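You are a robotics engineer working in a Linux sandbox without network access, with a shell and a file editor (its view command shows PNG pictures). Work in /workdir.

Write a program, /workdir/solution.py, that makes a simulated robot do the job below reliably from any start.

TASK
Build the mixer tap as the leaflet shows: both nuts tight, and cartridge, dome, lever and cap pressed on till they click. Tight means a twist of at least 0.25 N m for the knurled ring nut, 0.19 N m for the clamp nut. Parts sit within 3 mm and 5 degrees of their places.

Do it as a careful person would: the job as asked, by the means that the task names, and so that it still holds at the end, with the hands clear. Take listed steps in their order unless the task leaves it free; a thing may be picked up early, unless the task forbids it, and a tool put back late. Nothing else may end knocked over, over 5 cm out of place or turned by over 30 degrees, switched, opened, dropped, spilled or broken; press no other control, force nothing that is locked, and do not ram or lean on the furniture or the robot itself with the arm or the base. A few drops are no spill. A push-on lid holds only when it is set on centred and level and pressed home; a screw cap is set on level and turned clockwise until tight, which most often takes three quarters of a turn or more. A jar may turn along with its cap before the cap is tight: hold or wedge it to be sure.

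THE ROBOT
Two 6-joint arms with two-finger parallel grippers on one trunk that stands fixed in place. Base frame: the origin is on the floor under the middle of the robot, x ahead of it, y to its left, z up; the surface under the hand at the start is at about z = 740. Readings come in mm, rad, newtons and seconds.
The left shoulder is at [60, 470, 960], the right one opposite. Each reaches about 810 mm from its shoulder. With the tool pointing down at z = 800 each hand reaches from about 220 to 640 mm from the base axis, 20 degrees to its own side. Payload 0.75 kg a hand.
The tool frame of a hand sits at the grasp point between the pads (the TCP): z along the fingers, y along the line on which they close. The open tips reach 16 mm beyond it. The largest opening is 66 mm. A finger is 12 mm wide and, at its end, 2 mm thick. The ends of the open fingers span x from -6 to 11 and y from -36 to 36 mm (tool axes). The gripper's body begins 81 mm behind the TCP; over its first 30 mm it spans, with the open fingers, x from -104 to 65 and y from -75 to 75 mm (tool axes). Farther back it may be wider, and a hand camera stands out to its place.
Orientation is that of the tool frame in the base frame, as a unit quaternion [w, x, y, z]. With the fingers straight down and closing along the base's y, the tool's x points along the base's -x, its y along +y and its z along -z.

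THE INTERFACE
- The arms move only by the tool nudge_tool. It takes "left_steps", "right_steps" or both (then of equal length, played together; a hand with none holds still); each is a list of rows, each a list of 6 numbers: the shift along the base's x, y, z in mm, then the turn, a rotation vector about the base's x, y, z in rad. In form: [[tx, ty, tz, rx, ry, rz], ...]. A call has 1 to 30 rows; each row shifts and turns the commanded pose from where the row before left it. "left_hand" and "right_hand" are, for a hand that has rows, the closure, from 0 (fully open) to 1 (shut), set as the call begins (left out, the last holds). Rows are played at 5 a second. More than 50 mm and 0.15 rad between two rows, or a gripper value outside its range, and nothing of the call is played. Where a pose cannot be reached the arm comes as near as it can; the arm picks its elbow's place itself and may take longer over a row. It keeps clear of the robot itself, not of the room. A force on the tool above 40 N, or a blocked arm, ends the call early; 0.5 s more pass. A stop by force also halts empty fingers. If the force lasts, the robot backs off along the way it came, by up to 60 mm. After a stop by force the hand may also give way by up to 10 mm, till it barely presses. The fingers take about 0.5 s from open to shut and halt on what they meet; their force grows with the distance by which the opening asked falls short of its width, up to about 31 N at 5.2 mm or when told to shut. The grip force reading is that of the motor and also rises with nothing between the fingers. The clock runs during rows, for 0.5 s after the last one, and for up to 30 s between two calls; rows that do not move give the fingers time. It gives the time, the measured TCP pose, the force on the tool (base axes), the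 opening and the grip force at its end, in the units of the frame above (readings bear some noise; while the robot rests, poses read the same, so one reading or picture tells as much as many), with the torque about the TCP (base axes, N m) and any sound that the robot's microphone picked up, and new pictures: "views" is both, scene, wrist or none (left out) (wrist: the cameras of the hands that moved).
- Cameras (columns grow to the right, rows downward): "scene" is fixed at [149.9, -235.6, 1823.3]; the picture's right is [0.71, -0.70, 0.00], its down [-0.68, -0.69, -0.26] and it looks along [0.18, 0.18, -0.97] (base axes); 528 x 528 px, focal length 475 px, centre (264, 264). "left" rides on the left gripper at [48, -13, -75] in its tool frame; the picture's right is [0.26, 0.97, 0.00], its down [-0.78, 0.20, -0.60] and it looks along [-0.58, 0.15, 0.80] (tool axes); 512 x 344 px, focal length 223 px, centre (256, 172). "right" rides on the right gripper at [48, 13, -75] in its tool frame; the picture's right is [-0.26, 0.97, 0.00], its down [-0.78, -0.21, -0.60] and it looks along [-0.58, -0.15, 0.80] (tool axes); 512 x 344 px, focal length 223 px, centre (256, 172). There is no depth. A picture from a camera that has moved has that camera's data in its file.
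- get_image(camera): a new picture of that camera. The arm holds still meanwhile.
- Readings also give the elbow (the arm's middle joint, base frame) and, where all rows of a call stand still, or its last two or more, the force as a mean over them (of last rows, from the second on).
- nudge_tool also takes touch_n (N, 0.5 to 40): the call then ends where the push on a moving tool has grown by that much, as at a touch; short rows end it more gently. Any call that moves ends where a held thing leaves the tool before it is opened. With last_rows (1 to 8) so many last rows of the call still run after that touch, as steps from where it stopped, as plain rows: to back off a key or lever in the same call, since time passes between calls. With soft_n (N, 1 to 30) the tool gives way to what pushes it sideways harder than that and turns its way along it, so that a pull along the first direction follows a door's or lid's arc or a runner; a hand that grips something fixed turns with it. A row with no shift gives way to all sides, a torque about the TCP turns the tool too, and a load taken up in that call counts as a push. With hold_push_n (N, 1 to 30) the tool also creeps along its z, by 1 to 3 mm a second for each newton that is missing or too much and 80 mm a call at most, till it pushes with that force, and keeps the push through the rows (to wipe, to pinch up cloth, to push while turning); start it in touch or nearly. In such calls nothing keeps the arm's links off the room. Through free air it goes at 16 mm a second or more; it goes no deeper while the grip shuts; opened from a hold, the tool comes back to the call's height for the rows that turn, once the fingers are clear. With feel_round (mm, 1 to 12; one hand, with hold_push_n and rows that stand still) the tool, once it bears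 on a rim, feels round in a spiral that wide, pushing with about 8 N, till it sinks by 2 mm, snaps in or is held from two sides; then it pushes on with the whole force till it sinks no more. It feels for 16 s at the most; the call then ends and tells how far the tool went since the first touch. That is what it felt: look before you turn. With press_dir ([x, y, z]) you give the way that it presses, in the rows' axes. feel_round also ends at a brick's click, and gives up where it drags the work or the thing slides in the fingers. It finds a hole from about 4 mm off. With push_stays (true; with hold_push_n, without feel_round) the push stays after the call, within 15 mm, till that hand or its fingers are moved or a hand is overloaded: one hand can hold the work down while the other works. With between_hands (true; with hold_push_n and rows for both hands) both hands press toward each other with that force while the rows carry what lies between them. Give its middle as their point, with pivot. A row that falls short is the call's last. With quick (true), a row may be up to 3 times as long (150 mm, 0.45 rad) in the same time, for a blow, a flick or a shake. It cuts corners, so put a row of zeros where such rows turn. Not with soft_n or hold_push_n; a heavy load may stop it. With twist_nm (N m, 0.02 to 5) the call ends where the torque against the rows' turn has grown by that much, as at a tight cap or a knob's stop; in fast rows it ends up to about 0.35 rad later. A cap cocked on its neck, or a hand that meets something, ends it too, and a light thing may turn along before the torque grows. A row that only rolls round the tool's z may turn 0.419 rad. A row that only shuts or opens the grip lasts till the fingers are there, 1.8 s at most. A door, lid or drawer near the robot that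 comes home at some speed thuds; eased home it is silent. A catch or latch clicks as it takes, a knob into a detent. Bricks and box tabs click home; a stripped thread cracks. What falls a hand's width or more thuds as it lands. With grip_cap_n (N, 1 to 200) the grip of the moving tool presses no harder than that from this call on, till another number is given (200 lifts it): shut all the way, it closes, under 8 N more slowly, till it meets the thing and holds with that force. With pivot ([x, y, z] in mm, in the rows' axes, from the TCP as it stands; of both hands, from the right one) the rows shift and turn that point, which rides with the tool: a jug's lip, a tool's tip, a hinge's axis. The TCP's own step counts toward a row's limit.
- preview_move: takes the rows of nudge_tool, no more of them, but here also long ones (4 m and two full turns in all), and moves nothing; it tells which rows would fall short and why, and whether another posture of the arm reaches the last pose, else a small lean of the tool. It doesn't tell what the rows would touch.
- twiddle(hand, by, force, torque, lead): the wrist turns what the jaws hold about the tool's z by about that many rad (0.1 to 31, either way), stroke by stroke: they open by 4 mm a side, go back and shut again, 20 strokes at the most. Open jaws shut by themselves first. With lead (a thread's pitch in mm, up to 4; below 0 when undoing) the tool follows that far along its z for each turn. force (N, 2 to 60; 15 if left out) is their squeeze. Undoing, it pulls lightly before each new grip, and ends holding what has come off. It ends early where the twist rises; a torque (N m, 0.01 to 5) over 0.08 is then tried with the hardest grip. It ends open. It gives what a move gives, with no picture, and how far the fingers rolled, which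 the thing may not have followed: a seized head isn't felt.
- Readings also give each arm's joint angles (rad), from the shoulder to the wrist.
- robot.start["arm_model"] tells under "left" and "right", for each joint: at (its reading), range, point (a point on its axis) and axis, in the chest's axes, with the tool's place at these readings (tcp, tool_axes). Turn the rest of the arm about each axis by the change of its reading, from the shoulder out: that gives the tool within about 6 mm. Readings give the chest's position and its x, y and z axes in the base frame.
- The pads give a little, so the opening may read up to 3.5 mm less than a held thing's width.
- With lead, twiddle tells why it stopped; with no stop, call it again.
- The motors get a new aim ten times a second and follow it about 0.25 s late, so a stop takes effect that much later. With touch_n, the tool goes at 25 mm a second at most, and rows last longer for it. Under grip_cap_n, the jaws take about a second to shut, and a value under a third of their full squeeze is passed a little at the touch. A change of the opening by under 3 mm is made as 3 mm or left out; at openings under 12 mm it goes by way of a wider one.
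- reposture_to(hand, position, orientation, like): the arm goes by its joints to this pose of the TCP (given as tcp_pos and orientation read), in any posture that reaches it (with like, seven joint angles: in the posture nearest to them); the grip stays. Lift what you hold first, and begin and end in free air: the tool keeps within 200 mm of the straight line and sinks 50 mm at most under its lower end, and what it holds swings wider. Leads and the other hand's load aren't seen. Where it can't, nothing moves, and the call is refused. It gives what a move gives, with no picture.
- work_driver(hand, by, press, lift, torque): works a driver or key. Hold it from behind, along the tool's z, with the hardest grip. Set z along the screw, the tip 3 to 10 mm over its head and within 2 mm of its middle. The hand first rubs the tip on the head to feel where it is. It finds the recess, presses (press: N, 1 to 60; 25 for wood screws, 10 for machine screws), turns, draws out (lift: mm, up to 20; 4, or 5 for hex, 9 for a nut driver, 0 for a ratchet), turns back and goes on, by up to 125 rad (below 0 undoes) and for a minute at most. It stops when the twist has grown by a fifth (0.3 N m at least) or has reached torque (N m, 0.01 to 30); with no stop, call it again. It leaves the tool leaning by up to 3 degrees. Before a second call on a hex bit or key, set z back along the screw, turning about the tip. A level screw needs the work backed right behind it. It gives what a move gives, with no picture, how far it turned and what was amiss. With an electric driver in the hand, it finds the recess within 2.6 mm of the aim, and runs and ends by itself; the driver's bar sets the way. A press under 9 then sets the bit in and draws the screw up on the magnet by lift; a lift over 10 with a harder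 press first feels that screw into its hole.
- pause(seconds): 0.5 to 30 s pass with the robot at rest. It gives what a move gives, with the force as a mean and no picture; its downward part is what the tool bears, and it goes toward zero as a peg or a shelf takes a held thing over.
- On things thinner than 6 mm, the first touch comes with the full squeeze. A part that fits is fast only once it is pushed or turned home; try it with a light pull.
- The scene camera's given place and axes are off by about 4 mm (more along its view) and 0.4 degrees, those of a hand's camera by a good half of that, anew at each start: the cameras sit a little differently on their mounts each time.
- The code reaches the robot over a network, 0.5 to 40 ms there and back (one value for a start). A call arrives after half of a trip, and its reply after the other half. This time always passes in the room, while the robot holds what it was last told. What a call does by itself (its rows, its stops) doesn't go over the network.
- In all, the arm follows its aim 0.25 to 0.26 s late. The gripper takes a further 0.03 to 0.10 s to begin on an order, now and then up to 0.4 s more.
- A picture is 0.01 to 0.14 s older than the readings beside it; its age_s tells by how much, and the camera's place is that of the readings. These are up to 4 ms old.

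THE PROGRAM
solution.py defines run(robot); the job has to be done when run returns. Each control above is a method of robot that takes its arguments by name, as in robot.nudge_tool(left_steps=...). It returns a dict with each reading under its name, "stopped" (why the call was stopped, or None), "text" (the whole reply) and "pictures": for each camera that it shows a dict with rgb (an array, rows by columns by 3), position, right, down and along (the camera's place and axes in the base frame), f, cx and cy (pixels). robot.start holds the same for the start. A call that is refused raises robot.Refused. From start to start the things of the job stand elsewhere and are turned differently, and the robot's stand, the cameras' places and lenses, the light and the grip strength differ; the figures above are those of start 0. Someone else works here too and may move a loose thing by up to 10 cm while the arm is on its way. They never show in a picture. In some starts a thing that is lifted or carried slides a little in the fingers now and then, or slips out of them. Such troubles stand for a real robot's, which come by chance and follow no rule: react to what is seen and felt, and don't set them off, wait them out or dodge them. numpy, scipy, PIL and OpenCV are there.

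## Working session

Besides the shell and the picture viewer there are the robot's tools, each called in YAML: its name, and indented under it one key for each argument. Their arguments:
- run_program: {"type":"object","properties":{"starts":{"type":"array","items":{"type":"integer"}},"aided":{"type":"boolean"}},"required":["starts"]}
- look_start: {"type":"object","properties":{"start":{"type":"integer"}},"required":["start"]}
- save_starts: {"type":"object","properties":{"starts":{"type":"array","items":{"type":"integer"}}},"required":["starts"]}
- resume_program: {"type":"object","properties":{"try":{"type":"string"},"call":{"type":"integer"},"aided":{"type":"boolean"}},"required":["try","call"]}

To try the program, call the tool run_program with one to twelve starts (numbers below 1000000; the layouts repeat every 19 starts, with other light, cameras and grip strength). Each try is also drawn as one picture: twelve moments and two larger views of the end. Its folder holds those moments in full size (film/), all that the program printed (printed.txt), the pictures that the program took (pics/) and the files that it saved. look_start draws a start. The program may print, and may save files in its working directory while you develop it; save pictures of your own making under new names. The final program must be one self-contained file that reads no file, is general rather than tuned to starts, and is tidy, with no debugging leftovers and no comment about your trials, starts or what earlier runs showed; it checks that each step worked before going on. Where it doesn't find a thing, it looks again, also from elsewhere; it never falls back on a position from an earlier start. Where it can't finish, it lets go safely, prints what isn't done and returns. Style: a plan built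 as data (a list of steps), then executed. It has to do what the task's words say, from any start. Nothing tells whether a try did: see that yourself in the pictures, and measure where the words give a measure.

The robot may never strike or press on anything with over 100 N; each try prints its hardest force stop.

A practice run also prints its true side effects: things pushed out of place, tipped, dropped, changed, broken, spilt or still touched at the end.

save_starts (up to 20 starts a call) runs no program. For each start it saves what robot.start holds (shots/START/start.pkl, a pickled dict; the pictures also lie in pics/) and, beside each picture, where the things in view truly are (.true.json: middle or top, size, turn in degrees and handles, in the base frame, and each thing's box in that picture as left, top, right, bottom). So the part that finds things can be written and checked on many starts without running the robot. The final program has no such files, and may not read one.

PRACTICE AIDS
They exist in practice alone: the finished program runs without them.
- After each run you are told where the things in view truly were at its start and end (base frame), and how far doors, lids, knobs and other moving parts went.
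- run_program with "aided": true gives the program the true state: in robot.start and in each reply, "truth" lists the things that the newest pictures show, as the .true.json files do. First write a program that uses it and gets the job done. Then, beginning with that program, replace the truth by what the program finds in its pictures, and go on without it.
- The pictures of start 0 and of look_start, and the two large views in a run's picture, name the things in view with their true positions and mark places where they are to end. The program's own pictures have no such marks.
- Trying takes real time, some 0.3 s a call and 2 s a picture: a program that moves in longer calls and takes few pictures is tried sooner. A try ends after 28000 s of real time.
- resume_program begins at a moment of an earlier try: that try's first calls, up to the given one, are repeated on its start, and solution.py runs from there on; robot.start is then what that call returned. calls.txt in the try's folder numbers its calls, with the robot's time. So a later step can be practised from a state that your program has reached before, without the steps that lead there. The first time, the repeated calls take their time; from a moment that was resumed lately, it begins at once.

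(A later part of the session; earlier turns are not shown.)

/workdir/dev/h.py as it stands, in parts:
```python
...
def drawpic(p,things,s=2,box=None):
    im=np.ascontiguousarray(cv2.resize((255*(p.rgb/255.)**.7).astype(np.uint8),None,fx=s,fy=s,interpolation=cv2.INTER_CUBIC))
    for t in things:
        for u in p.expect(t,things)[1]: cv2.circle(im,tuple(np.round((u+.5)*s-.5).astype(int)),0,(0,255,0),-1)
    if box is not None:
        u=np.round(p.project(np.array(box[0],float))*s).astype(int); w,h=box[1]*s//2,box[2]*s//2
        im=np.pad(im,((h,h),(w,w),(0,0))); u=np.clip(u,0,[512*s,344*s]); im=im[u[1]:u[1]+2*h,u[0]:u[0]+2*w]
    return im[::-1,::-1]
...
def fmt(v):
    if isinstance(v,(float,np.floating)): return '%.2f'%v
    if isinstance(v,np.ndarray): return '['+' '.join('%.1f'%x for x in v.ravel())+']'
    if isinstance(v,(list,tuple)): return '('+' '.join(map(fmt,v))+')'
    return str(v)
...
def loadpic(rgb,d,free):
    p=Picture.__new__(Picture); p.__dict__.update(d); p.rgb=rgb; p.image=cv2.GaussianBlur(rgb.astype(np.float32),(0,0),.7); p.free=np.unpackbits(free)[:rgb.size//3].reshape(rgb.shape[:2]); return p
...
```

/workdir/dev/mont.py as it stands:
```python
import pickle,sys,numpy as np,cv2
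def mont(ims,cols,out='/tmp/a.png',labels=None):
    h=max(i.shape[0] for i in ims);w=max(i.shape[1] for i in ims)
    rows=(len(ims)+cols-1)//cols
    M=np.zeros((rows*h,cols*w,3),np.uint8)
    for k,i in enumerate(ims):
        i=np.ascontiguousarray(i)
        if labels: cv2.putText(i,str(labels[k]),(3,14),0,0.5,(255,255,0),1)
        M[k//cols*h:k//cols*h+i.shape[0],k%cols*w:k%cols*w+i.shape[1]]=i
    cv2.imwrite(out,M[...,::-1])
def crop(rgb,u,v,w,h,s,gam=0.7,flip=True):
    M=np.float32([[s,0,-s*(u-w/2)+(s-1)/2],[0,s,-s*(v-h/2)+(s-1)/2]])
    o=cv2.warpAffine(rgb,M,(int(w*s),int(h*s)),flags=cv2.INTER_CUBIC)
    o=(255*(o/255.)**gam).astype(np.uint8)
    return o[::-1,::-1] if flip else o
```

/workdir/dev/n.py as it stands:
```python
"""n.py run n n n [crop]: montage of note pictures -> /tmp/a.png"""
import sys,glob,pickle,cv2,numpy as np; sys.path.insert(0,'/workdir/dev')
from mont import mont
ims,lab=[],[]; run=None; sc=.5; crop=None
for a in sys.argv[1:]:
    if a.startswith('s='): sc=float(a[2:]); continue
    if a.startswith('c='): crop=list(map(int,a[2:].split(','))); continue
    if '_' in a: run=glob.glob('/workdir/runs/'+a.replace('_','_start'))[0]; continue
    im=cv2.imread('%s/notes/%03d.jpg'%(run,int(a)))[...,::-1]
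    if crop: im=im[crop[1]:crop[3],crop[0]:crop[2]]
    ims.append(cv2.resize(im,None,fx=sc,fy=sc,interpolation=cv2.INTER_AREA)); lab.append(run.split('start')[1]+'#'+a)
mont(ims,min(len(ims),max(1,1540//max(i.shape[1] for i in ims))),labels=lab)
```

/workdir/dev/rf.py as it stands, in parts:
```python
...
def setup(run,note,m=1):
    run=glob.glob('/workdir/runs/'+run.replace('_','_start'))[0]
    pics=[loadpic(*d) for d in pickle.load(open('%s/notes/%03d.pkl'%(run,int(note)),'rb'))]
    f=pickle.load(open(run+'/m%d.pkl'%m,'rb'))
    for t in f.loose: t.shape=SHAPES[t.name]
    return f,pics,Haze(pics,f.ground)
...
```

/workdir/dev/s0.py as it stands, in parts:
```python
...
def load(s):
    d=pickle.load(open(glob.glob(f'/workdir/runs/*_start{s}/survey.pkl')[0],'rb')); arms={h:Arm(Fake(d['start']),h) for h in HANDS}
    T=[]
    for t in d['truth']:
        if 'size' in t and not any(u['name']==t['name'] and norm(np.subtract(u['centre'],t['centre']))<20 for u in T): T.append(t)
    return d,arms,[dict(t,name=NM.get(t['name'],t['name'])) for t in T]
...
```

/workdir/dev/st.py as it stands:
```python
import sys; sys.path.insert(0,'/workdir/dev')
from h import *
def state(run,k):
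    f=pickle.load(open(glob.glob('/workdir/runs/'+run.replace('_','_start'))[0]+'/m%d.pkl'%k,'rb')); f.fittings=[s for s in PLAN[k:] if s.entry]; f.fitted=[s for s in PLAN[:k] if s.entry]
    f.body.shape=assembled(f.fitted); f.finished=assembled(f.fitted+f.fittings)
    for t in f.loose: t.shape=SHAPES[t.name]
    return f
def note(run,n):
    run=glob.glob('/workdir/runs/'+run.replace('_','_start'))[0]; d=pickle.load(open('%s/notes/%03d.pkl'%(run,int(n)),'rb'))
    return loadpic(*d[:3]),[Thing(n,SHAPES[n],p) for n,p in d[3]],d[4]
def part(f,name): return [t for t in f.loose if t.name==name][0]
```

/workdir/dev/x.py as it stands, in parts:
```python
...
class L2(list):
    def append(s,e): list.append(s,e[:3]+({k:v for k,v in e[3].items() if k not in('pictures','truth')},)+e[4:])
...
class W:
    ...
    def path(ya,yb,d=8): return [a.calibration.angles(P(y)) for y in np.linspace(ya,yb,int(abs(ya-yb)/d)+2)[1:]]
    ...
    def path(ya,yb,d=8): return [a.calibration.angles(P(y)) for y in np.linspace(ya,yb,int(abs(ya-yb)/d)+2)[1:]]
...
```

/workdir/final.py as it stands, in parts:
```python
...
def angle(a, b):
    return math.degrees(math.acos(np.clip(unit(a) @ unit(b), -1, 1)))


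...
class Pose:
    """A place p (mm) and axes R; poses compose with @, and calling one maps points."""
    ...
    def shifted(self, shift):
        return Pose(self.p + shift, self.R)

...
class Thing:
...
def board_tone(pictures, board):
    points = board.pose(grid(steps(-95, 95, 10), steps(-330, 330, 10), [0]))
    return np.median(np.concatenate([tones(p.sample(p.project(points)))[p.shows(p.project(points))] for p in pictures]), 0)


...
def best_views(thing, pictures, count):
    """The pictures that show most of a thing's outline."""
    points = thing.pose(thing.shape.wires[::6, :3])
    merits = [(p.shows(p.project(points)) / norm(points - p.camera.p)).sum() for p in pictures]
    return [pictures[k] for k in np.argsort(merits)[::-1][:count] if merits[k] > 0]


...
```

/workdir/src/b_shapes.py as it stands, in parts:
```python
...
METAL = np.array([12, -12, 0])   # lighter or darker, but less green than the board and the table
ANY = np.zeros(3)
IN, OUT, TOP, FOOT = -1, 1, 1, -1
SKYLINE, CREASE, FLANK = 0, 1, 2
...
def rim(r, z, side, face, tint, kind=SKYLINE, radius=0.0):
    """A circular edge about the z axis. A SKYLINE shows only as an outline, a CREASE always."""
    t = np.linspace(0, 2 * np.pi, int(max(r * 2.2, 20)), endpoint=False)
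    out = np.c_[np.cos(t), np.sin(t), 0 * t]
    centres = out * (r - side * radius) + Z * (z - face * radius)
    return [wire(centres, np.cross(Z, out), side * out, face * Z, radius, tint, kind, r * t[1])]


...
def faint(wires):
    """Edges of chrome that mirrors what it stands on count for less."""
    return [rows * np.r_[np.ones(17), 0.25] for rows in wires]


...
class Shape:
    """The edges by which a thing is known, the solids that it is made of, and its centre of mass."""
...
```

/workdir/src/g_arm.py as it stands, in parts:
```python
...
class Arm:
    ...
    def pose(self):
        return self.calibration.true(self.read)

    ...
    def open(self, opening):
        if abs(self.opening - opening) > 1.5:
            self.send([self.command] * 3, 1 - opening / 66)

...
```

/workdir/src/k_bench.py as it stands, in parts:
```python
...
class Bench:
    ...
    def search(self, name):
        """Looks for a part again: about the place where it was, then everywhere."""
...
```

```bash
cd /workdir
cat src/d_vision.py src/f_fit.py | grep -v '^$' | head -200; cat dev/rf.py
```

```text
# ---------------------------------------------------------------- pictures and edges
# One finger in the tool frame, y counted outward from its pad: the blade and the bulge behind it.
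FINGER_HULLS = [
    np.array([(x, y, z) for x, z, deep in ((5, 17, 3), (-6, 17, 3), (-28, -53, 27), (12, -29, 27)) for y in (0, deep)], float),
    np.array([(x, y, z) for x, z in ((12, -29), (20, -35), (23, -44), (23, -60), (10, -70), (-28, -53), (-28, -74))
              for y in (0, 27)], float)]
@dataclass
class Edges:
    """Points of a model, and the edges in a picture that they were matched with."""
    points: np.ndarray
    normals: np.ndarray
    targets: np.ndarray
    weights: np.ndarray
    strengths: np.ndarray
    rows: np.ndarray
    sought: float       # the weight of all points that should have shown
def tinted(slopes, tints):
    """How much of a change in colour goes toward the tints."""
    return np.minimum(norm(slopes), np.where(norm(tints) > 0, (slopes * tints).sum(-1), np.inf))
class Picture:
    def __init__(self, data):
        self.rgb = data["rgb"]
        self.image = cv2.GaussianBlur(self.rgb.astype(np.float32), (0, 0), 0.7)
        self.f, self.centre = data["f"], np.array([data["cx"], data["cy"]]) - 0.5
        axes = Rotation.from_matrix(np.c_[data["right"], data["down"], data["along"]]).as_matrix()
        self.camera = self.given = Pose(data["position"], axes)
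        self.free = np.ones(self.rgb.shape[:2], np.uint8)
    def mask_fingers(self, tool, opening):
        self.free[:] = 1
        for side, hull in itertools.product((1, -1), FINGER_HULLS):
            corners = self.project(tool((hull + Y * opening / 2) * [1, side, 1]))
            cv2.fillConvexPoly(self.free, cv2.convexHull(corners.astype(np.int32)), 0)
        self.free = cv2.erode(self.free, np.ones((7, 7), np.uint8))
    def project(self, points):
        d = (points - self.camera.p) @ self.camera.R
        return np.clip(self.centre + self.f * d[..., :2] / np.maximum(d[..., 2:], 1e-3), -3000, 3000)
    def sample(self, pixels, image=None):
        """The image's values at any array of pixel places."""
        image = self.image if image is None else image
        flat = pixels.reshape(-1, 2).astype(np.float32)
        padded = np.zeros((len(flat) // 512 + 1, 512, 2), np.float32)
        padded.reshape(-1, 2)[:len(flat)] = flat
        values = cv2.remap(image, padded, None, cv2.INTER_LINEAR, borderMode=cv2.BORDER_CONSTANT)
        return values.reshape(-1, *image.shape[2:])[:len(flat)].reshape(pixels.shape[:-1] + image.shape[2:])
    def shows(self, pixels):
        inside = np.all((pixels > 3) & (pixels < np.array(self.free.shape[::-1]) - 4), axis=-1)
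        return inside & (self.sample(pixels, self.free) > 0)
    @functools.lru_cache(24)
    def slopes(self, blur):
        """How each colour's logarithm changes per pixel, to the right and downward."""
        image = cv2.GaussianBlur(np.log(self.image + 12), (0, 0), blur)
        return [cv2.Sobel(image, cv2.CV_32F, *way, scale=1 / 8) * self.free[..., None] for way in ((1, 0), (0, 1))]
    def rise(self, blur, pixels, normals, tints):
        """How steeply the picture takes on the tints, going inward across an outline."""
        slope = -sum(self.sample(pixels, self.slopes(blur)[k]) * normals[..., k:k + 1] for k in (0, 1))
        return tinted(slope, tints)
    def expect(self, thing, others=()):
        """The visible pieces of a thing's outline: points, pixels, ways out and along, weights, rows of its wires."""
        wires, eye = thing.shape.wires, thing.pose.inv(self.camera.p)
        points, out, shown = outline(wires, eye)
        rows = np.flatnonzero(shown & self.shows(self.project(thing.pose(points))))
        rows = rows[~thing.shape.hides(Shape.beside(wires, points, out)[rows], eye)]
        points, out = thing.pose(points), out @ thing.pose.R.T
        for other in others:
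            if other is not thing and len(rows):
                back = other.pose.inv
                rows = rows[~other.shape.hides(back(points[rows] + out[rows]), back(self.camera.p))]
        points, out, wires = points[rows], out[rows], wires[rows]
        pixels = self.project(points)
        along = self.project(points + wires[:, 3:6] @ thing.pose.R.T * 0.1) - pixels
        weights = np.minimum(norm(along) * 10 * wires[:, 17] / 5, 1)
        along = unit(along)
        normals = along[:, ::-1] * [1, -1]
        normals *= np.sign(((self.project(points + out * 0.1) - pixels) * normals).sum(1, keepdims=True))
        return points, pixels, normals, along, weights, rows
    def match(self, thing, span, others=()):
        """Seeks, within span pixels across each visible piece of a thing's outline, the best edge."""
        points, pixels, normals, along, weights, rows = self.expect(thing, others)
        offsets, wires = np.arange(-span - 1, span + 1.1, 0.5), thing.shape.wires[rows]
        places = pixels[:, None] + normals[:, None] * offsets[:, None]
        profile = sum(self.sample(places + along[:, None] * k) for k in (-1.5, 0, 1.5)) / 3
        slope, offsets, tint = profile[:, :-2] - profile[:, 2:], offsets[1:-1], wires[:, None, 12:15]
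        rise = tinted(slope, tint)
        peak = (rise[:, 1:-1] >= rise[:, :-2]) & (rise[:, 1:-1] > rise[:, 2:])
        merit = rise[:, 1:-1] * peak * np.exp(-(offsets[1:-1] / span) ** 2)
        best, each = merit.argmax(1) + 1, np.arange(len(rows))
        before, at, after = (rise[each, best + k] for k in (-1, 0, 1))
        across = offsets[best] + np.clip(0.25 * (before - after) / np.minimum(before - 2 * at + after, -1e-6), -0.5, 0.5)
        targets = pixels + normals * across[:, None]
        good = (merit[each, best - 1] > 0) & (at > 3.5) & self.shows(targets)
        trust = weights * at ** 2 / (at ** 2 + 36)
        return Edges(points[good], normals[good], targets[good], trust[good], at[good], rows[good], weights.sum())
    def misfit(self, points, edges, scale):
        """The edges' distances from the points (pixels), their robust weights, and the pixels per mm of shift."""
        miss = ((edges.targets - self.project(points)) * edges.normals).sum(1)
        d = (points - self.camera.p) @ self.camera.R
        pull = self.f / d[:, 2:] * np.c_[edges.normals, -(edges.normals * d[:, :2]).sum(1) / d[:, 2]]
        return miss, edges.weights * 0.3 / (scale ** 2 + miss ** 2), pull @ self.camera.R.T
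# ---------------------------------------------------------------- fitting models to pictures
ON_A_SURFACE = (15, 15, 0.01, 0.001, 0.001, 15)   # how far a pose may be off: x, y, z in mm, turns about them in degrees
def stiffness(spread):
    return np.diag(1 / np.r_[spread[:3], np.radians(spread[3:])] ** 2)
def nudged(pose, step):
    return Pose(pose.p + step[:3], turn(step[3:]) @ pose.R)
def offset(pose, origin):
    return np.r_[pose.p - origin.p, turn_of(pose.R @ origin.R.T)]
def agreement(picture, edges, within=0.9):
    """The weight of the matched edges that lie on the model's outline."""
    miss = picture.misfit(edges.points, edges, 1)[0]
    return (edges.weights * np.exp(-(miss / within) ** 4)).sum()
def fit(thing, pictures, spread, spans=(6, 4, 3, 2), others=(), guess=None):
    """Moves a thing onto its edges in the pictures. Returns the share of its outline that was found there."""
    guess = thing.pose if guess is None else guess
    prior = spread if np.ndim(spread) == 2 else stiffness(spread)
    for span in spans:
        matched, back = [(p, p.match(thing, span, others)) for p in pictures], thing.pose.inv
        local = [back(edges.points) for _, edges in matched]
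        for _ in range(3):
            normal, push = prior.copy(), -prior @ offset(thing.pose, guess)
            for (picture, edges), points in zip(matched, local):
                edges.points = thing.pose(points)
                miss, weight, pull = picture.misfit(edges.points, edges, max(0.4, span * 0.2))
                slopes = np.c_[pull, np.cross(edges.points - thing.pose.p, pull)]
                normal += slopes.T @ (slopes * weight[:, None])
                push += slopes.T @ (weight * miss)
            thing.pose = nudged(thing.pose, np.linalg.solve(normal, push))
    for (_, edges), points in zip(matched, local):
        edges.points = thing.pose(points)
    return sum(agreement(*m) for m in matched) / (sum(edges.sought for _, edges in matched) + 3)
def calibrate(calibration, pictures, fixed, loose, spans):
    """Adjusts a calibration, and the loose things with it, till the pictures' edges fit. Returns the share that does."""
    count, things = len(calibration.values), fixed + loose
    guesses, size = [thing.pose for thing in loose], len(calibration.values) + 6 * len(loose)
    slots = {thing: slice(count + 6 * k, count + 6 * k + 6) for k, thing in enumerate(loose)}
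    for span in spans:
        matched = [(p, t, p.match(t, span, things)) for p in pictures for t in things]
        local = [thing.pose.inv(edges.points) for _, thing, edges in matched]
        for _ in range(3):
            normal, push = np.zeros((size, size)), np.zeros(size)
            normal[:count, :count] = np.diag(calibration.SPREAD ** -2.0)
            push[:count] = -calibration.values / calibration.SPREAD ** 2
            for (thing, slot), guess in zip(slots.items(), guesses):
                normal[slot, slot] = stiffness(ON_A_SURFACE)
                push[slot] = -normal[slot, slot] @ offset(thing.pose, guess)
            for (picture, thing, edges), points in zip(matched, local):
                edges.points = thing.pose(points)
                miss, weight, pull = picture.misfit(edges.points, edges, max(0.4, span * 0.2))
                slopes = np.zeros((len(miss), size))
                slopes[:, :count] = calibration.slopes(picture, edges.points, pull)
                if thing in slots:
                    slopes[:, slots[thing]] = np.c_[pull, np.cross(edges.points - thing.pose.p, pull)]
                normal += slopes.T @ (slopes * weight[:, None])
                push += slopes.T @ (weight * miss)
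            step = np.linalg.solve(normal, push)
            calibration.values = calibration.values + step[:count]
            for thing, slot in slots.items():
                thing.pose = nudged(thing.pose, step[slot])
            for picture in pictures:
                calibration.place(picture)
    return sum(agreement(p, edges) for p, _, edges in matched) / (sum(edges.sought for *_, edges in matched) + 3)
def rough_calibration(calibration, pictures, things):
    """Tries the wrist's joint zeros on a grid, for the best fit of the things' outlines in blurred pictures."""
    degrees = np.arange(-7.5, 7.6, 1.5)
    zeros = np.radians(grid(degrees, degrees, degrees[1:-1] * 1.3))
    scores = -0.5 * ((zeros / calibration.SPREAD[3:6]) ** 2).sum(1) * 0.1
    for picture in pictures:
        axes, pivots, _ = calibration.linkage.chain(picture.angles)
        turns = Rotation.from_rotvec(zeros @ axes[3:]).as_matrix()
        for thing in things:
            points, _, normals, _, weights, rows = picture.expect(thing)
            moved = np.einsum("nj,hjk->hnk", points - pivots[4], turns) + pivots[4]
            rise = picture.rise(3.0, picture.project(moved), normals, thing.shape.wires[rows, 12:15])
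            scores += (np.clip(rise * 25, 0, 1) * weights).sum(1)
    calibration.values[3:6] = zeros[scores.argmax()]
    for picture in pictures:
        calibration.place(picture)
"""rf.py run note name x y : guesses for one part from saved pictures"""
import sys; sys.path.insert(0,'/workdir/dev')
from h import *
def setup(run,note,m=1):
    run=glob.glob('/workdir/runs/'+run.replace('_','_start'))[0]
    pics=[loadpic(*d) for d in pickle.load(open('%s/notes/%03d.pkl'%(run,int(note)),'rb'))]
    f=pickle.load(open(run+'/m%d.pkl'%m,'rb'))
    for t in f.loose: t.shape=SHAPES[t.name]
    return f,pics,Haze(pics,f.ground)
if __name__=='__main__':
    f,pics,haze=setup(*sys.argv[1:3]); name=sys.argv[3]; free=f.table*(haze.ground.heights<800)
    others=[t for t in f.loose if t.name!=name and (t.name in COLOURS or t.name in POINTED)]
    haze.shares[:BARE]*=free; taken=Relief(haze.ground.board).plus([f.body]+others,6).heights>TABLE_Z
    sh=SHAPES[name]
    for pose in guesses(name,haze,free*~taken):
        t=Thing(name,sh,pose); c=t.centre; tl=angle(pose.z,Z); w=sh.wires[skyline(sh,pose.R,COLOURS.get(name,PALE))]
        r=haze.rate(COLOURS.get(name,PALE),sh,w,[pose])[0]
        s=examine(t,best_views(t,pics,5),haze.ground,f.known[:2]); print(c,'t%d'%tl,'%.2f'%r,'->',t.centre,'t%d'%angle(t.pose.z,Z),'%.2f %d'%s)
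```

```bash
cd /tmp/w; export OMP_NUM_THREADS=1 OPENBLAS_NUM_THREADS=1; grep " found " /workdir/runs/036_start65/log.txt | tr ';' '\n'; /usr/bin/time -v python3 /workdir/dev/rf.py 036_65 1 dome 2>&1 | egrep "\->|Maximum res|Elapsed"; python3 /workdir/dev/n.py 036_65 s=0.7 1 67
```

```text
90.8 found #1 slide ring [517.8 105.4 766.5] t0 0.83
 slide ring [417.6 104.8 766.6] t0 0.82
 cartridge [380.6 -78.9 773.5] t89 0.73
 base seal [418.3 19.6 765.5] t0 0.67
 limiter ring [349.2 -148.5 752.2] t30 0.70
 clamp nut [532.4 247.8 763.4] t31 0.67
 cap [466.1 -426.2 762.1] t0 0.77
 lever [402.5 -311.4 768.1] t0 0.41
 spout [533.0 -279.5 787.5] t1 0.36
 base ring [518.2 20.7 761.4] t0 0.74
 ring nut [377.1 213.3 761.9] t0 0.70
```

View /tmp/a.png

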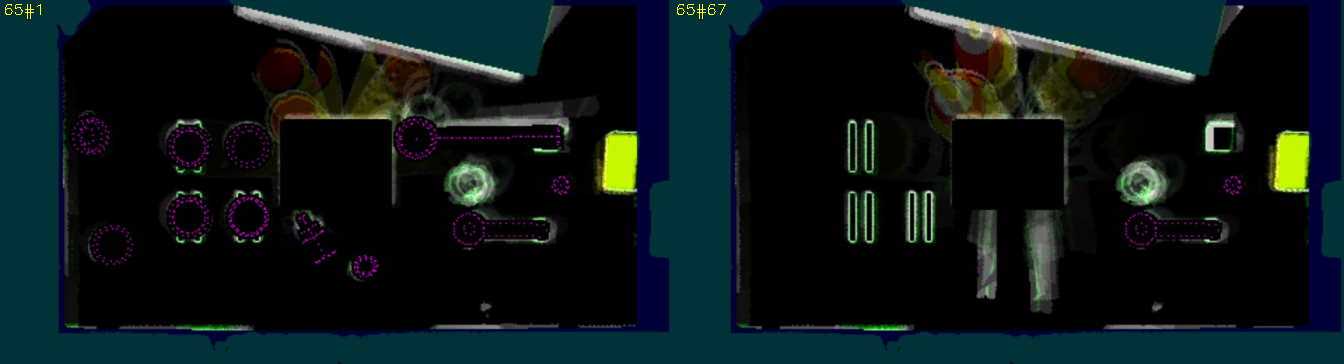

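```bash
cd /tmp/w; export OMP_NUM_THREADS=1 OPENBLAS_NUM_THREADS=1; python3 /workdir/dev/rf.py 036_65 1 dome 2>&1 | tail -12; cat /workdir/dev/sv.py; for s in 57 61 66 67 68 69 70; do grep " found " /workdir/runs/036_start$s/log.txt | tr ';' '\n' | grep -o "\(dome\|lever\|spout\) .*" | tr '\n' ';'; echo; done
```

```text
[ 463.3 -296.   773. ] t0 0.72 -> [ 464.6 -294.9  773. ] t0 0.29 219
[380.  207.5 773. ] t0 0.36 -> [378.4 208.1 773. ] t0 0.21 264
[512.6 108.4 780. ] t0 0.28 -> [512.3 107.7 780. ] t0 0.20 299
[420.6 107.8 780. ] t0 0.26 -> [418.4 106.  780. ] t0 0.17 300
[505.2  20.3 773. ] t0 0.22 -> [509.1  20.6 773. ] t0 0.29 230
[ 627.5 -322.9  768. ] t89 0.63 -> [ 635.2 -331.2  768. ] t89 0.13 114
[ 631.4 -306.9  768. ] t89 0.61 -> [ 632.3 -316.2  768. ] t89 0.08 120
[380.  211.5 771. ] t179 0.21 -> [376.8 214.4 771.1] t179 0.30 174
[521.2  24.4 771. ] t179 0.21 -> [517.8  21.3 771. ] t179 0.34 165
"""sv.py run note x y z: crops of the survey pictures about a point"""
import sys; sys.path.insert(0,'/workdir/dev')
from h import *
run=glob.glob('/workdir/runs/'+sys.argv[1].replace('_','_start'))[0]
pics=[loadpic(*d) for d in pickle.load(open('%s/notes/%03d.pkl'%(run,int(sys.argv[2])),'rb'))]
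P=np.array(list(map(float,sys.argv[3:6]))); ims=[];lab=[]
for k,p in enumerate(pics):
    if p.shows(p.project(P[None]))[0]: ims.append(drawpic(p,[],3,(P,80,70))); lab.append('%d d%d'%(k,norm(P-p.camera.p)))
mont(ims,6,labels=lab)
lever [343.1 -258.0 768.2] t0 0.58;spout [579.4 -283.4 763.0] t90 0.47;dome [294.5 -120.1 769.1] t32 0.46;
lever [402.6 -309.6 768.1] t0 0.57;spout [533.9 -279.0 787.8] t1 0.43;dome [465.2 -294.3 772.9] t0 0.54;
lever [342.7 -209.3 768.1] t0 0.54;spout [474.0 -178.7 789.5] t1 0.48;dome [293.4 -47.3 767.7] t31 0.48;
spout [536.4 -273.2 788.9] t1 0.44;lever [405.7 -305.2 768.1] t0 0.49;dome [467.8 -288.4 772.9] t0 0.46;
lever [345.3 -202.3 765.8] t24 0.62;spout [552.5 -298.4 780.0] t14 0.46;dome [454.2 -243.7 772.9] t0 0.59;
spout [484.7 -269.5 789.2] t0 0.52;lever [353.3 -300.8 768.2] t0 0.57;dome [416.2 -284.8 772.8] t0 0.63;
lever [366.0 -371.9 768.1] t0 0.67;spout [524.4 -225.4 788.8] t0 0.52;dome [456.3 -240.7 772.9] t0 0.68;
```

```bash
cd /tmp/w; export OMP_NUM_THREADS=1 OPENBLAS_NUM_THREADS=1; cat > t2.py <<'E'
import sys; sys.path.insert(0,'/workdir/dev')
from rf import *
f,pics,haze=setup('036_65',1)
t=Thing('dome',SHAPES['dome'],Pose([464.6,-294.9,756])); t.pose=t.pose.shifted(([464.6,-294.9,773]-t.centre))
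vs=best_views(t,pics,8); ims=[];lab=[]
for p in vs:
    u=Thing('dome',t.shape,t.pose); s=fit(u,[p],(3,3,.2,.1,.1,5),(3,2,2))
    ims.append(drawpic(p,[t],4,(t.centre,80,70))); lab.append('%.2f %s'%(s,fmt(u.centre-t.centre)))
mont(ims,4,labels=lab)
E
python3 t2.py; grep calibrated /workdir/runs/036_start65/log.txt
```

```text
44.9 calibrated left 10 0.75 [0.7 0.2 0.3 -0.8 -2.3 0.5] [-8.0 -8.2 2.1] [493.8 -104.6 756.0] 
90.8 calibrated right 11 0.70 [0.6 -0.2 0.1 -0.8 1.8 4.8] [11.6 -8.0 -0.4] [493.8 -105.1 756.0] 
```

View /tmp/a.png

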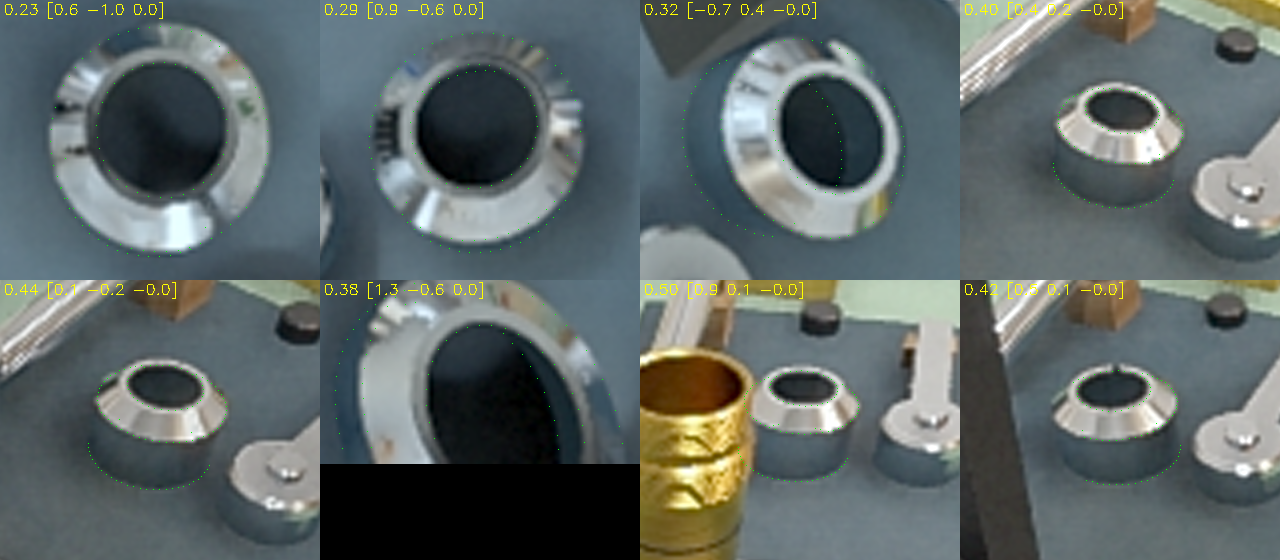

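```bash
cd /tmp/w; export OMP_NUM_THREADS=1 OPENBLAS_NUM_THREADS=1; cat > t2.py <<'E'
import sys; sys.path.insert(0,'/workdir/dev')
from rf import *
for run in sys.argv[1:]:
    d=glob.glob('/workdir/runs/'+run.replace('_','_start'))[0]
    pics=[loadpic(*x) for x in pickle.load(open(d+'/notes/001.pkl','rb'))]; f=pickle.load(open(d+'/m1.pkl','rb'))
    if run=='036_65': f.loose.append(Thing('dome',SHAPES['dome'],Pose([464.6,-294.9,756])))
    out=[]
    for t in f.loose:
        if angle(t.pose.z,Z)>3: continue
        t.shape=SHAPES[t.name]; vs=best_views(t,pics,5); u=Thing(t.name,t.shape,t.pose)
        s0=fit(u,vs,(3,3,.2,.1,.1,5),(3,2,2)); z0=u.pose.p[2]; s=fit(u,vs,(3,3,5,.1,.1,5),(4,3,2,2))
        out.append('%s y%d %.2f>%.2f dz%.1f'%(t.name[:6],t.pose.p[1],s0,s,u.pose.p[2]-z0))
    print(run,'; '.join(out)); print('   ',[fmt(a.calibration.values[11:14]) for a in f.arms],[fmt(np.degrees(a.calibration.values[9:11])) for a in f.arms],pics[0].f,pics[-1].f)
E
python3 t2.py 036_65 036_61 036_67 036_69 036_70 036_57
```

```text
036_65 slide  y105 0.84>0.83 dz-0.0; slide  y104 0.83>0.83 dz0.1; base s y19 0.67>0.67 dz-0.0; cap y-426 0.77>0.77 dz1.0; lever y-295 0.41>0.41 dz1.0; spout y-218 0.41>0.41 dz-0.1; base r y20 0.74>0.74 dz-0.5; ring n y213 0.70>0.70 dz-0.6; dome y-294 0.30>0.32 dz-1.3
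    ['[0.1 -0.7 -8.3]', '[-1.5 -0.5 -1.8]'] ['[0.0 -0.1]', '[-0.1 0.0]'] 222.9 222.9
036_61 slide  y105 0.83>0.83 dz0.2; slide  y106 0.80>0.82 dz0.4; clamp  y232 0.67>0.67 dz-0.9; cap y-433 0.82>0.82 dz0.2; base s y21 0.60>0.60 dz-0.3; lever y-293 0.57>0.58 dz0.8; spout y-218 0.49>0.49 dz0.2; base r y21 0.78>0.81 dz-0.8; dome y-294 0.54>0.55 dz-0.8
    ['[1.3 3.0 -1.8]', '[-1.1 0.2 -2.4]'] ['[0.0 0.1]', '[-0.1 0.0]'] 222.9 222.9
036_67 slide  y111 0.82>0.82 dz0.3; slide  y110 0.81>0.81 dz0.3; limite y-70 0.82>0.84 dz0.8; clamp  y188 0.60>0.60 dz-0.9; base s y25 0.58>0.58 dz-0.4; cap y-407 0.58>0.59 dz1.1; spout y-213 0.49>0.49 dz0.0; lever y-289 0.49>0.50 dz0.7; dome y-288 0.46>0.47 dz-0.9
    ['[0.6 -2.9 -5.7]', '[-3.8 -0.3 2.7]'] ['[0.1 -0.2]', '[-0.0 -0.3]'] 222.9 222.9
036_69 slide  y115 0.84>0.84 dz0.4; slide  y115 0.82>0.83 dz0.2; clamp  y188 0.65>0.65 dz-0.2; base s y30 0.61>0.61 dz-0.1; limite y-153 0.71>0.81 dz1.1; cap y-364 0.68>0.71 dz1.4; spout y-209 0.57>0.57 dz-0.0; lever y-284 0.57>0.58 dz0.5; base r y31 0.82>0.83 dz-0.6; dome y-284 0.63>0.63 dz-0.3; ring n y227 0.61>0.64 dz-1.8
    ['[3.4 -1.4 0.8]', '[0.9 1.1 -0.9]'] ['[-0.2 -0.0]', '[0.3 0.6]'] 222.9 222.9
036_70 slide  y159 0.85>0.85 dz0.1; slide  y159 0.84>0.85 dz0.2; limite y-384 0.84>0.84 dz0.0; clamp  y267 0.71>0.70 dz-0.6; base s y74 0.59>0.59 dz-0.1; cap y-78 0.73>0.74 dz0.3; lever y-383 0.66>0.68 dz0.5; spout y-165 0.57>0.57 dz0.0; base r y75 0.81>0.82 dz-0.7; dome y-240 0.64>0.65 dz-0.5; ring n y269 0.63>0.67 dz-1.5
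    ['[1.1 2.3 0.8]', '[0.2 0.9 -2.0]'] ['[0.1 0.3]', '[-0.0 0.2]'] 222.9 222.9
036_57 slide  y158 0.81>0.81 dz0.2; slide  y158 0.82>0.82 dz0.2; limite y-172 0.79>0.82 dz0.6; base s y73 0.62>0.62 dz-0.0; lever y-242 0.59>0.60 dz0.6; base r y-31 0.77>0.81 dz-1.0
    ['[-1.2 0.9 -0.8]', '[-2.5 -1.1 -0.8]'] ['[-0.0 -0.3]', '[-0.0 0.3]'] 222.9 222.9
```

```bash
cd /tmp/w; export OMP_NUM_THREADS=1 OPENBLAS_NUM_THREADS=1; sed -n 1,110p /workdir/src/b_shapes.py | grep -v '^$' | head -100; cat > t3.py <<'E'
import sys; sys.path.insert(0,'/workdir/dev')
from rf import *
from st import note
import re
data=[]
for run in ['036_65','036_61','036_67','036_69','036_70','036_68','035_40','035_44']:
    d=glob.glob('/workdir/runs/'+run.replace('_','_start'))[0]
    pics=[loadpic(*x) for x in pickle.load(open(d+'/notes/001.pkl','rb'))]; f=pickle.load(open(d+'/m1.pkl','rb'))
    if run=='036_65': f.loose.append(Thing('dome',SHAPES['dome'],Pose([464.6,-294.9,756])))
    t=[t for t in f.loose if t.name=='dome'][0]; t.shape=SHAPES['dome']
    if angle(t.pose.z,Z)<3: data.append((run,t.pose,best_views(t,pics,5)))
    for l in open(d+'/log.txt'):
        m=re.search(r' see dome .*#(\d+)',l)
        if m: p,th,_=note(run,m[1]); data.append(('c'+run[-2:],th[0].pose,[p]))
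print([d[0] for d in data])
def shape(ri,zi,ro,zo,extra=()):
    return Shape(rim(ri, zi, IN, TOP, METAL, CREASE) + rim(ro, zo, OUT, TOP, METAL, CREASE)+list(extra)
                  + faint(rim(28, 0, OUT, FOOT, ANY, CREASE) + rim(25, 0, IN, FOOT, ANY, CREASE)),SHAPES['dome'].solids,(0,0,17))
for par in [(16.4,32,28,24.8),(16.4,32,27.6,24.8),(16.4,32,27.3,24.8),(16.4,32,27.6,24.2),(16.4,32,28,24),(16.1,32,27.6,24.4),(16.4,31.5,27.6,24.4),(16.2,31.5,27.8,24)]:
    sh=shape(*par); s=[fit(Thing('dome',sh,pose),ps,(3,3,.2,.1,.1,5),(3,2,2)) for _,pose,ps in data]
    print(par,' '.join('%.2f'%x for x in s),'| %.3f'%np.mean(s))
E
python3 t3.py
```

```text
# ---------------------------------------------------------------- shapes
# How a surface differs in colour from what lies beside it; ANY takes an edge of either sense.
BRIGHT = unit([1, 1, 1])
DARK = -BRIGHT
RED = unit([1, -0.6, -0.4])
BRASS = unit([0.7, 0.15, -0.85])
BLUE = unit([-0.7, -0.15, 0.85])
WOOD = unit([1, 0.3, -0.4])
METAL = np.array([12, -12, 0])   # lighter or darker, but less green than the board and the table
ANY = np.zeros(3)
IN, OUT, TOP, FOOT = -1, 1, 1, -1
SKYLINE, CREASE, FLANK = 0, 1, 2
def wire(centres, tangents, side, face, radius, tint, kind, step):
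    """Samples of a rounded edge between two faces with the normals `side` and `face`."""
    rows = np.zeros((len(centres), 18))
    for k, part in enumerate((centres, tangents, side, face, tint)):
        rows[:, 3 * k:3 * k + 3] = part
    rows[:, 15:] = radius, kind, step
    return rows
def rim(r, z, side, face, tint, kind=SKYLINE, radius=0.0):
    """A circular edge about the z axis. A SKYLINE shows only as an outline, a CREASE always."""
    t = np.linspace(0, 2 * np.pi, int(max(r * 2.2, 20)), endpoint=False)
    out = np.c_[np.cos(t), np.sin(t), 0 * t]
    centres = out * (r - side * radius) + Z * (z - face * radius)
    return [wire(centres, np.cross(Z, out), side * out, face * Z, radius, tint, kind, r * t[1])]
def line(a, b, side, face, tint, kind=SKYLINE, radius=0.0, step=3.0):
    a, b = np.array(a, float), np.array(b, float)
    count = max(2, round(norm(b - a) / step))
    centres = a + np.outer((np.arange(count) + 0.5) / count, b - a)
    if kind != FLANK:
        centres -= radius * (side + face)
    return [wire(centres, unit(b - a), side, face, radius, tint, kind, norm(b - a) / count)]
def flanks(a, b, r, tint):
    """The two straight outlines of a cylinder."""
    return line(a, b, 0 * X, 0 * X, tint, FLANK, r) + line(b, a, 0 * X, 0 * X, tint, FLANK, r)
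def posed(wires, pose):
    return [np.c_[pose(rows[:, :3]), (rows[:, 3:12].reshape(-1, 3) @ pose.R.T).reshape(-1, 9), rows[:, 12:]] for rows in wires]
def faint(wires):
    """Edges of chrome that mirrors what it stands on count for less."""
    return [rows * np.r_[np.ones(17), 0.25] for rows in wires]
def frame(block, tint, radius=0.0, step=3.0, top=SKYLINE, foot=True):
    """The level edges of a block."""
    wires, low, high = [], block.low, block.high
    for along, across in ((0, 1), (1, 0)):
        for side, edge in ((-1, low), (1, high)):
            for face, z, kind in [(TOP, high[2], top)] + foot * [(FOOT, low[2], SKYLINE)]:
                a, b = np.array([0, 0, z], float), np.array([0, 0, z], float)
                a[across] = b[across] = edge[across]
                a[along], b[along] = low[along] + 1.5, high[along] - 1.5
                wires += line(a, b, side * np.eye(3)[across], face * Z, tint, kind, radius, step)
    return wires
def steps(first, last, step):
    return np.linspace(first, last, int(np.max(np.abs(np.subtract(last, first))) / step) + 2)
def grid(*axes):
    return np.stack(np.meshgrid(*axes, indexing="ij"), -1).reshape(-1, len(axes))
class Tube:
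    """A hollow or full cylinder about the z axis."""
    def __init__(self, inner, outer, foot, top):
        self.inner, self.outer, self.foot, self.top = inner, outer, foot, top
    def hides(self, points, eye):
        ray = unit(eye - points) + 1e-9
        ends = (np.array([self.foot + 0.6, self.top - 0.6])[:, None] - points[:, 2]) / ray[:, 2]
        near, far = np.maximum(ends.min(0), 0.5), np.minimum(ends.max(0), norm(eye - points))
        closest = -(points * ray)[:, :2].sum(1) / (ray[:, :2] ** 2).sum(1)
        r = [norm(points[:, :2] + ray[:, :2] * t[:, None]) for t in (near, far, np.clip(closest, near, far))]
        return (near < far) & (r[2] < self.outer - 0.6) & (np.maximum(r[0], r[1]) > self.inner + 0.6)
    def depth(self, points):
        r, z = norm(points[..., :2]), points[..., 2]
        return np.min([self.outer - r, r - (self.inner or -99), z - self.foot, self.top - z], axis=0)
    def surface(self, step):
        circles = [(self.outer, z) for z in steps(self.foot, self.top, step)]
        circles += [(r, z) for r in steps(self.inner, self.outer, step)[:-1] for z in (self.foot, self.top)]
        return np.array([(r * math.cos(t), r * math.sin(t), z) for r, z in circles
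                         for t in steps(0, 2 * np.pi, step / (r + step))[1:]])
class Placed:
    """A solid or a whole shape, at a pose."""
    def __init__(self, solid, pose):
        self.solid, self.pose, self.back = solid, pose, pose.inv
    def hides(self, points, eye):
['036_65', '036_61', 'c61', '036_67', 'c67', '036_69', 'c69', '036_70', 'c70', '036_68', 'c68', '035_40', 'c40', '035_44']
(16.4, 32, 28, 24.8) 0.30 0.54 0.63 0.46 0.46 0.63 0.66 0.64 0.71 0.59 0.64 0.67 0.63 0.47 | 0.574
(16.4, 32, 27.6, 24.8) 0.26 0.49 0.41 0.42 0.37 0.55 0.37 0.59 0.35 0.50 0.37 0.55 0.34 0.39 | 0.425
(16.4, 32, 27.3, 24.8) 0.25 0.45 0.35 0.38 0.36 0.47 0.32 0.52 0.30 0.46 0.35 0.47 0.21 0.36 | 0.375
(16.4, 32, 27.6, 24.2) 0.29 0.51 0.42 0.43 0.37 0.56 0.40 0.61 0.32 0.51 0.31 0.56 0.28 0.38 | 0.424
(16.4, 32, 28, 24) 0.31 0.55 0.54 0.47 0.42 0.63 0.58 0.64 0.54 0.58 0.39 0.66 0.46 0.48 | 0.518
(16.1, 32, 27.6, 24.4) 0.28 0.53 0.45 0.45 0.37 0.58 0.21 0.62 0.17 0.53 0.16 0.54 0.19 0.41 | 0.390
(16.4, 31.5, 27.6, 24.4) 0.28 0.49 0.38 0.43 0.37 0.56 0.32 0.60 0.30 0.52 0.28 0.55 0.27 0.41 | 0.411
(16.2, 31.5, 27.8, 24) 0.30 0.56 0.47 0.47 0.40 0.63 0.24 0.65 0.27 0.58 0.22 0.61 0.26 0.46 | 0.438
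```

```bash
cd /tmp/w; export OMP_NUM_THREADS=1 OPENBLAS_NUM_THREADS=1; cat > t4.py <<'E'
import sys; sys.path.insert(0,'/workdir/dev')
from rf import *
for run in ['036_65','036_61','036_67','036_69','036_70','036_68','035_40','035_44','036_57','036_66']:
    d=glob.glob('/workdir/runs/'+run.replace('_','_start'))[0]
    pics=[loadpic(*x) for x in pickle.load(open(d+'/notes/001.pkl','rb'))]; f=pickle.load(open(d+'/m1.pkl','rb'))
    if run=='036_65': f.loose.append(Thing('dome',SHAPES['dome'],Pose([464.6,-294.9,756])))
    th=[t for t in f.loose if t.name in('dome','lever','spout','base ring','ring nut')]; th.sort(key=lambda t:t.name)
    def go():
        out=[]
        for t in th:
            t.shape=SHAPES[t.name]; out.append(fit(Thing(t.name,t.shape,t.pose),best_views(t,pics,5),(3,3,.2,.1,.1,5),(3,2,2)))
        return ' '.join('%.2f'%x for x in out)
    res=[go()]; raw=[p.image for p in pics]
    for red,blue in ((-.13,.1),(-.09,.08)):
        for p,im in zip(pics,raw): p.image=im*np.float32(np.exp([red-p.board_tone[0],0,blue-p.board_tone[1]]))
        res.append(go())
    print(run,[' '.join('%.2f'%x for x in a.tone) for a in f.arms],' | '.join(res))
E
python3 t4.py
```

```text
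036_65 ['-0.14 0.04 4.43', '-0.27 0.13 4.44'] 0.74 0.30 0.41 0.70 0.41 | 0.90 0.71 0.66 0.81 0.57 | 0.90 0.76 0.68 0.85 0.59
036_61 ['-0.06 -0.01 4.38', '-0.12 0.03 4.28'] 0.78 0.54 0.57 0.71 0.49 | 0.52 0.52 0.51 0.52 0.47 | 0.70 0.60 0.61 0.66 0.52
036_67 ['-0.14 0.04 4.41', '-0.13 0.05 4.23'] 0.59 0.46 0.49 0.51 0.49 | 0.59 0.48 0.50 0.52 0.50 | 0.56 0.54 0.56 0.54 0.57
036_69 ['-0.08 -0.07 4.28', '-0.06 -0.06 4.28'] 0.82 0.63 0.57 0.61 0.57 | 0.50 0.39 0.47 0.47 0.44 | 0.74 0.56 0.55 0.57 0.51
036_70 ['-0.11 0.03 4.39', '-0.10 0.04 4.30'] 0.81 0.64 0.66 0.63 0.57 | 0.66 0.54 0.64 0.53 0.49 | 0.87 0.68 0.66 0.73 0.58
036_68 ['-0.15 0.05 4.44', '-0.15 0.06 4.46'] 0.83 0.59 0.67 0.62 0.51 | 0.87 0.70 0.68 0.65 0.55 | 0.89 0.78 0.69 0.67 0.57
035_40 ['-0.13 0.04 4.47', '-0.18 0.09 4.56'] 0.78 0.67 0.67 0.63 0.42 | 0.80 0.79 0.74 0.65 0.41 | 0.89 0.81 0.76 0.67 0.41
035_44 ['-0.20 0.10 4.25', '-0.19 0.09 4.31'] 0.78 0.47 0.59 0.54 0.48 | 0.81 0.71 0.57 0.83 0.54 | 0.81 0.75 0.57 0.85 0.56
036_57 ['-0.10 -0.03 4.22', '-0.18 0.01 4.27'] 0.77 0.51 0.59 0.82 0.50 | 0.80 0.54 0.66 0.79 0.50 | 0.78 0.59 0.70 0.82 0.51
036_66 ['-0.10 0.03 4.19', '-0.05 -0.02 4.34'] 0.79 0.53 0.54 0.79 0.53 | 0.70 0.43 0.51 0.73 0.43 | 0.82 0.51 0.54 0.81 0.48
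```

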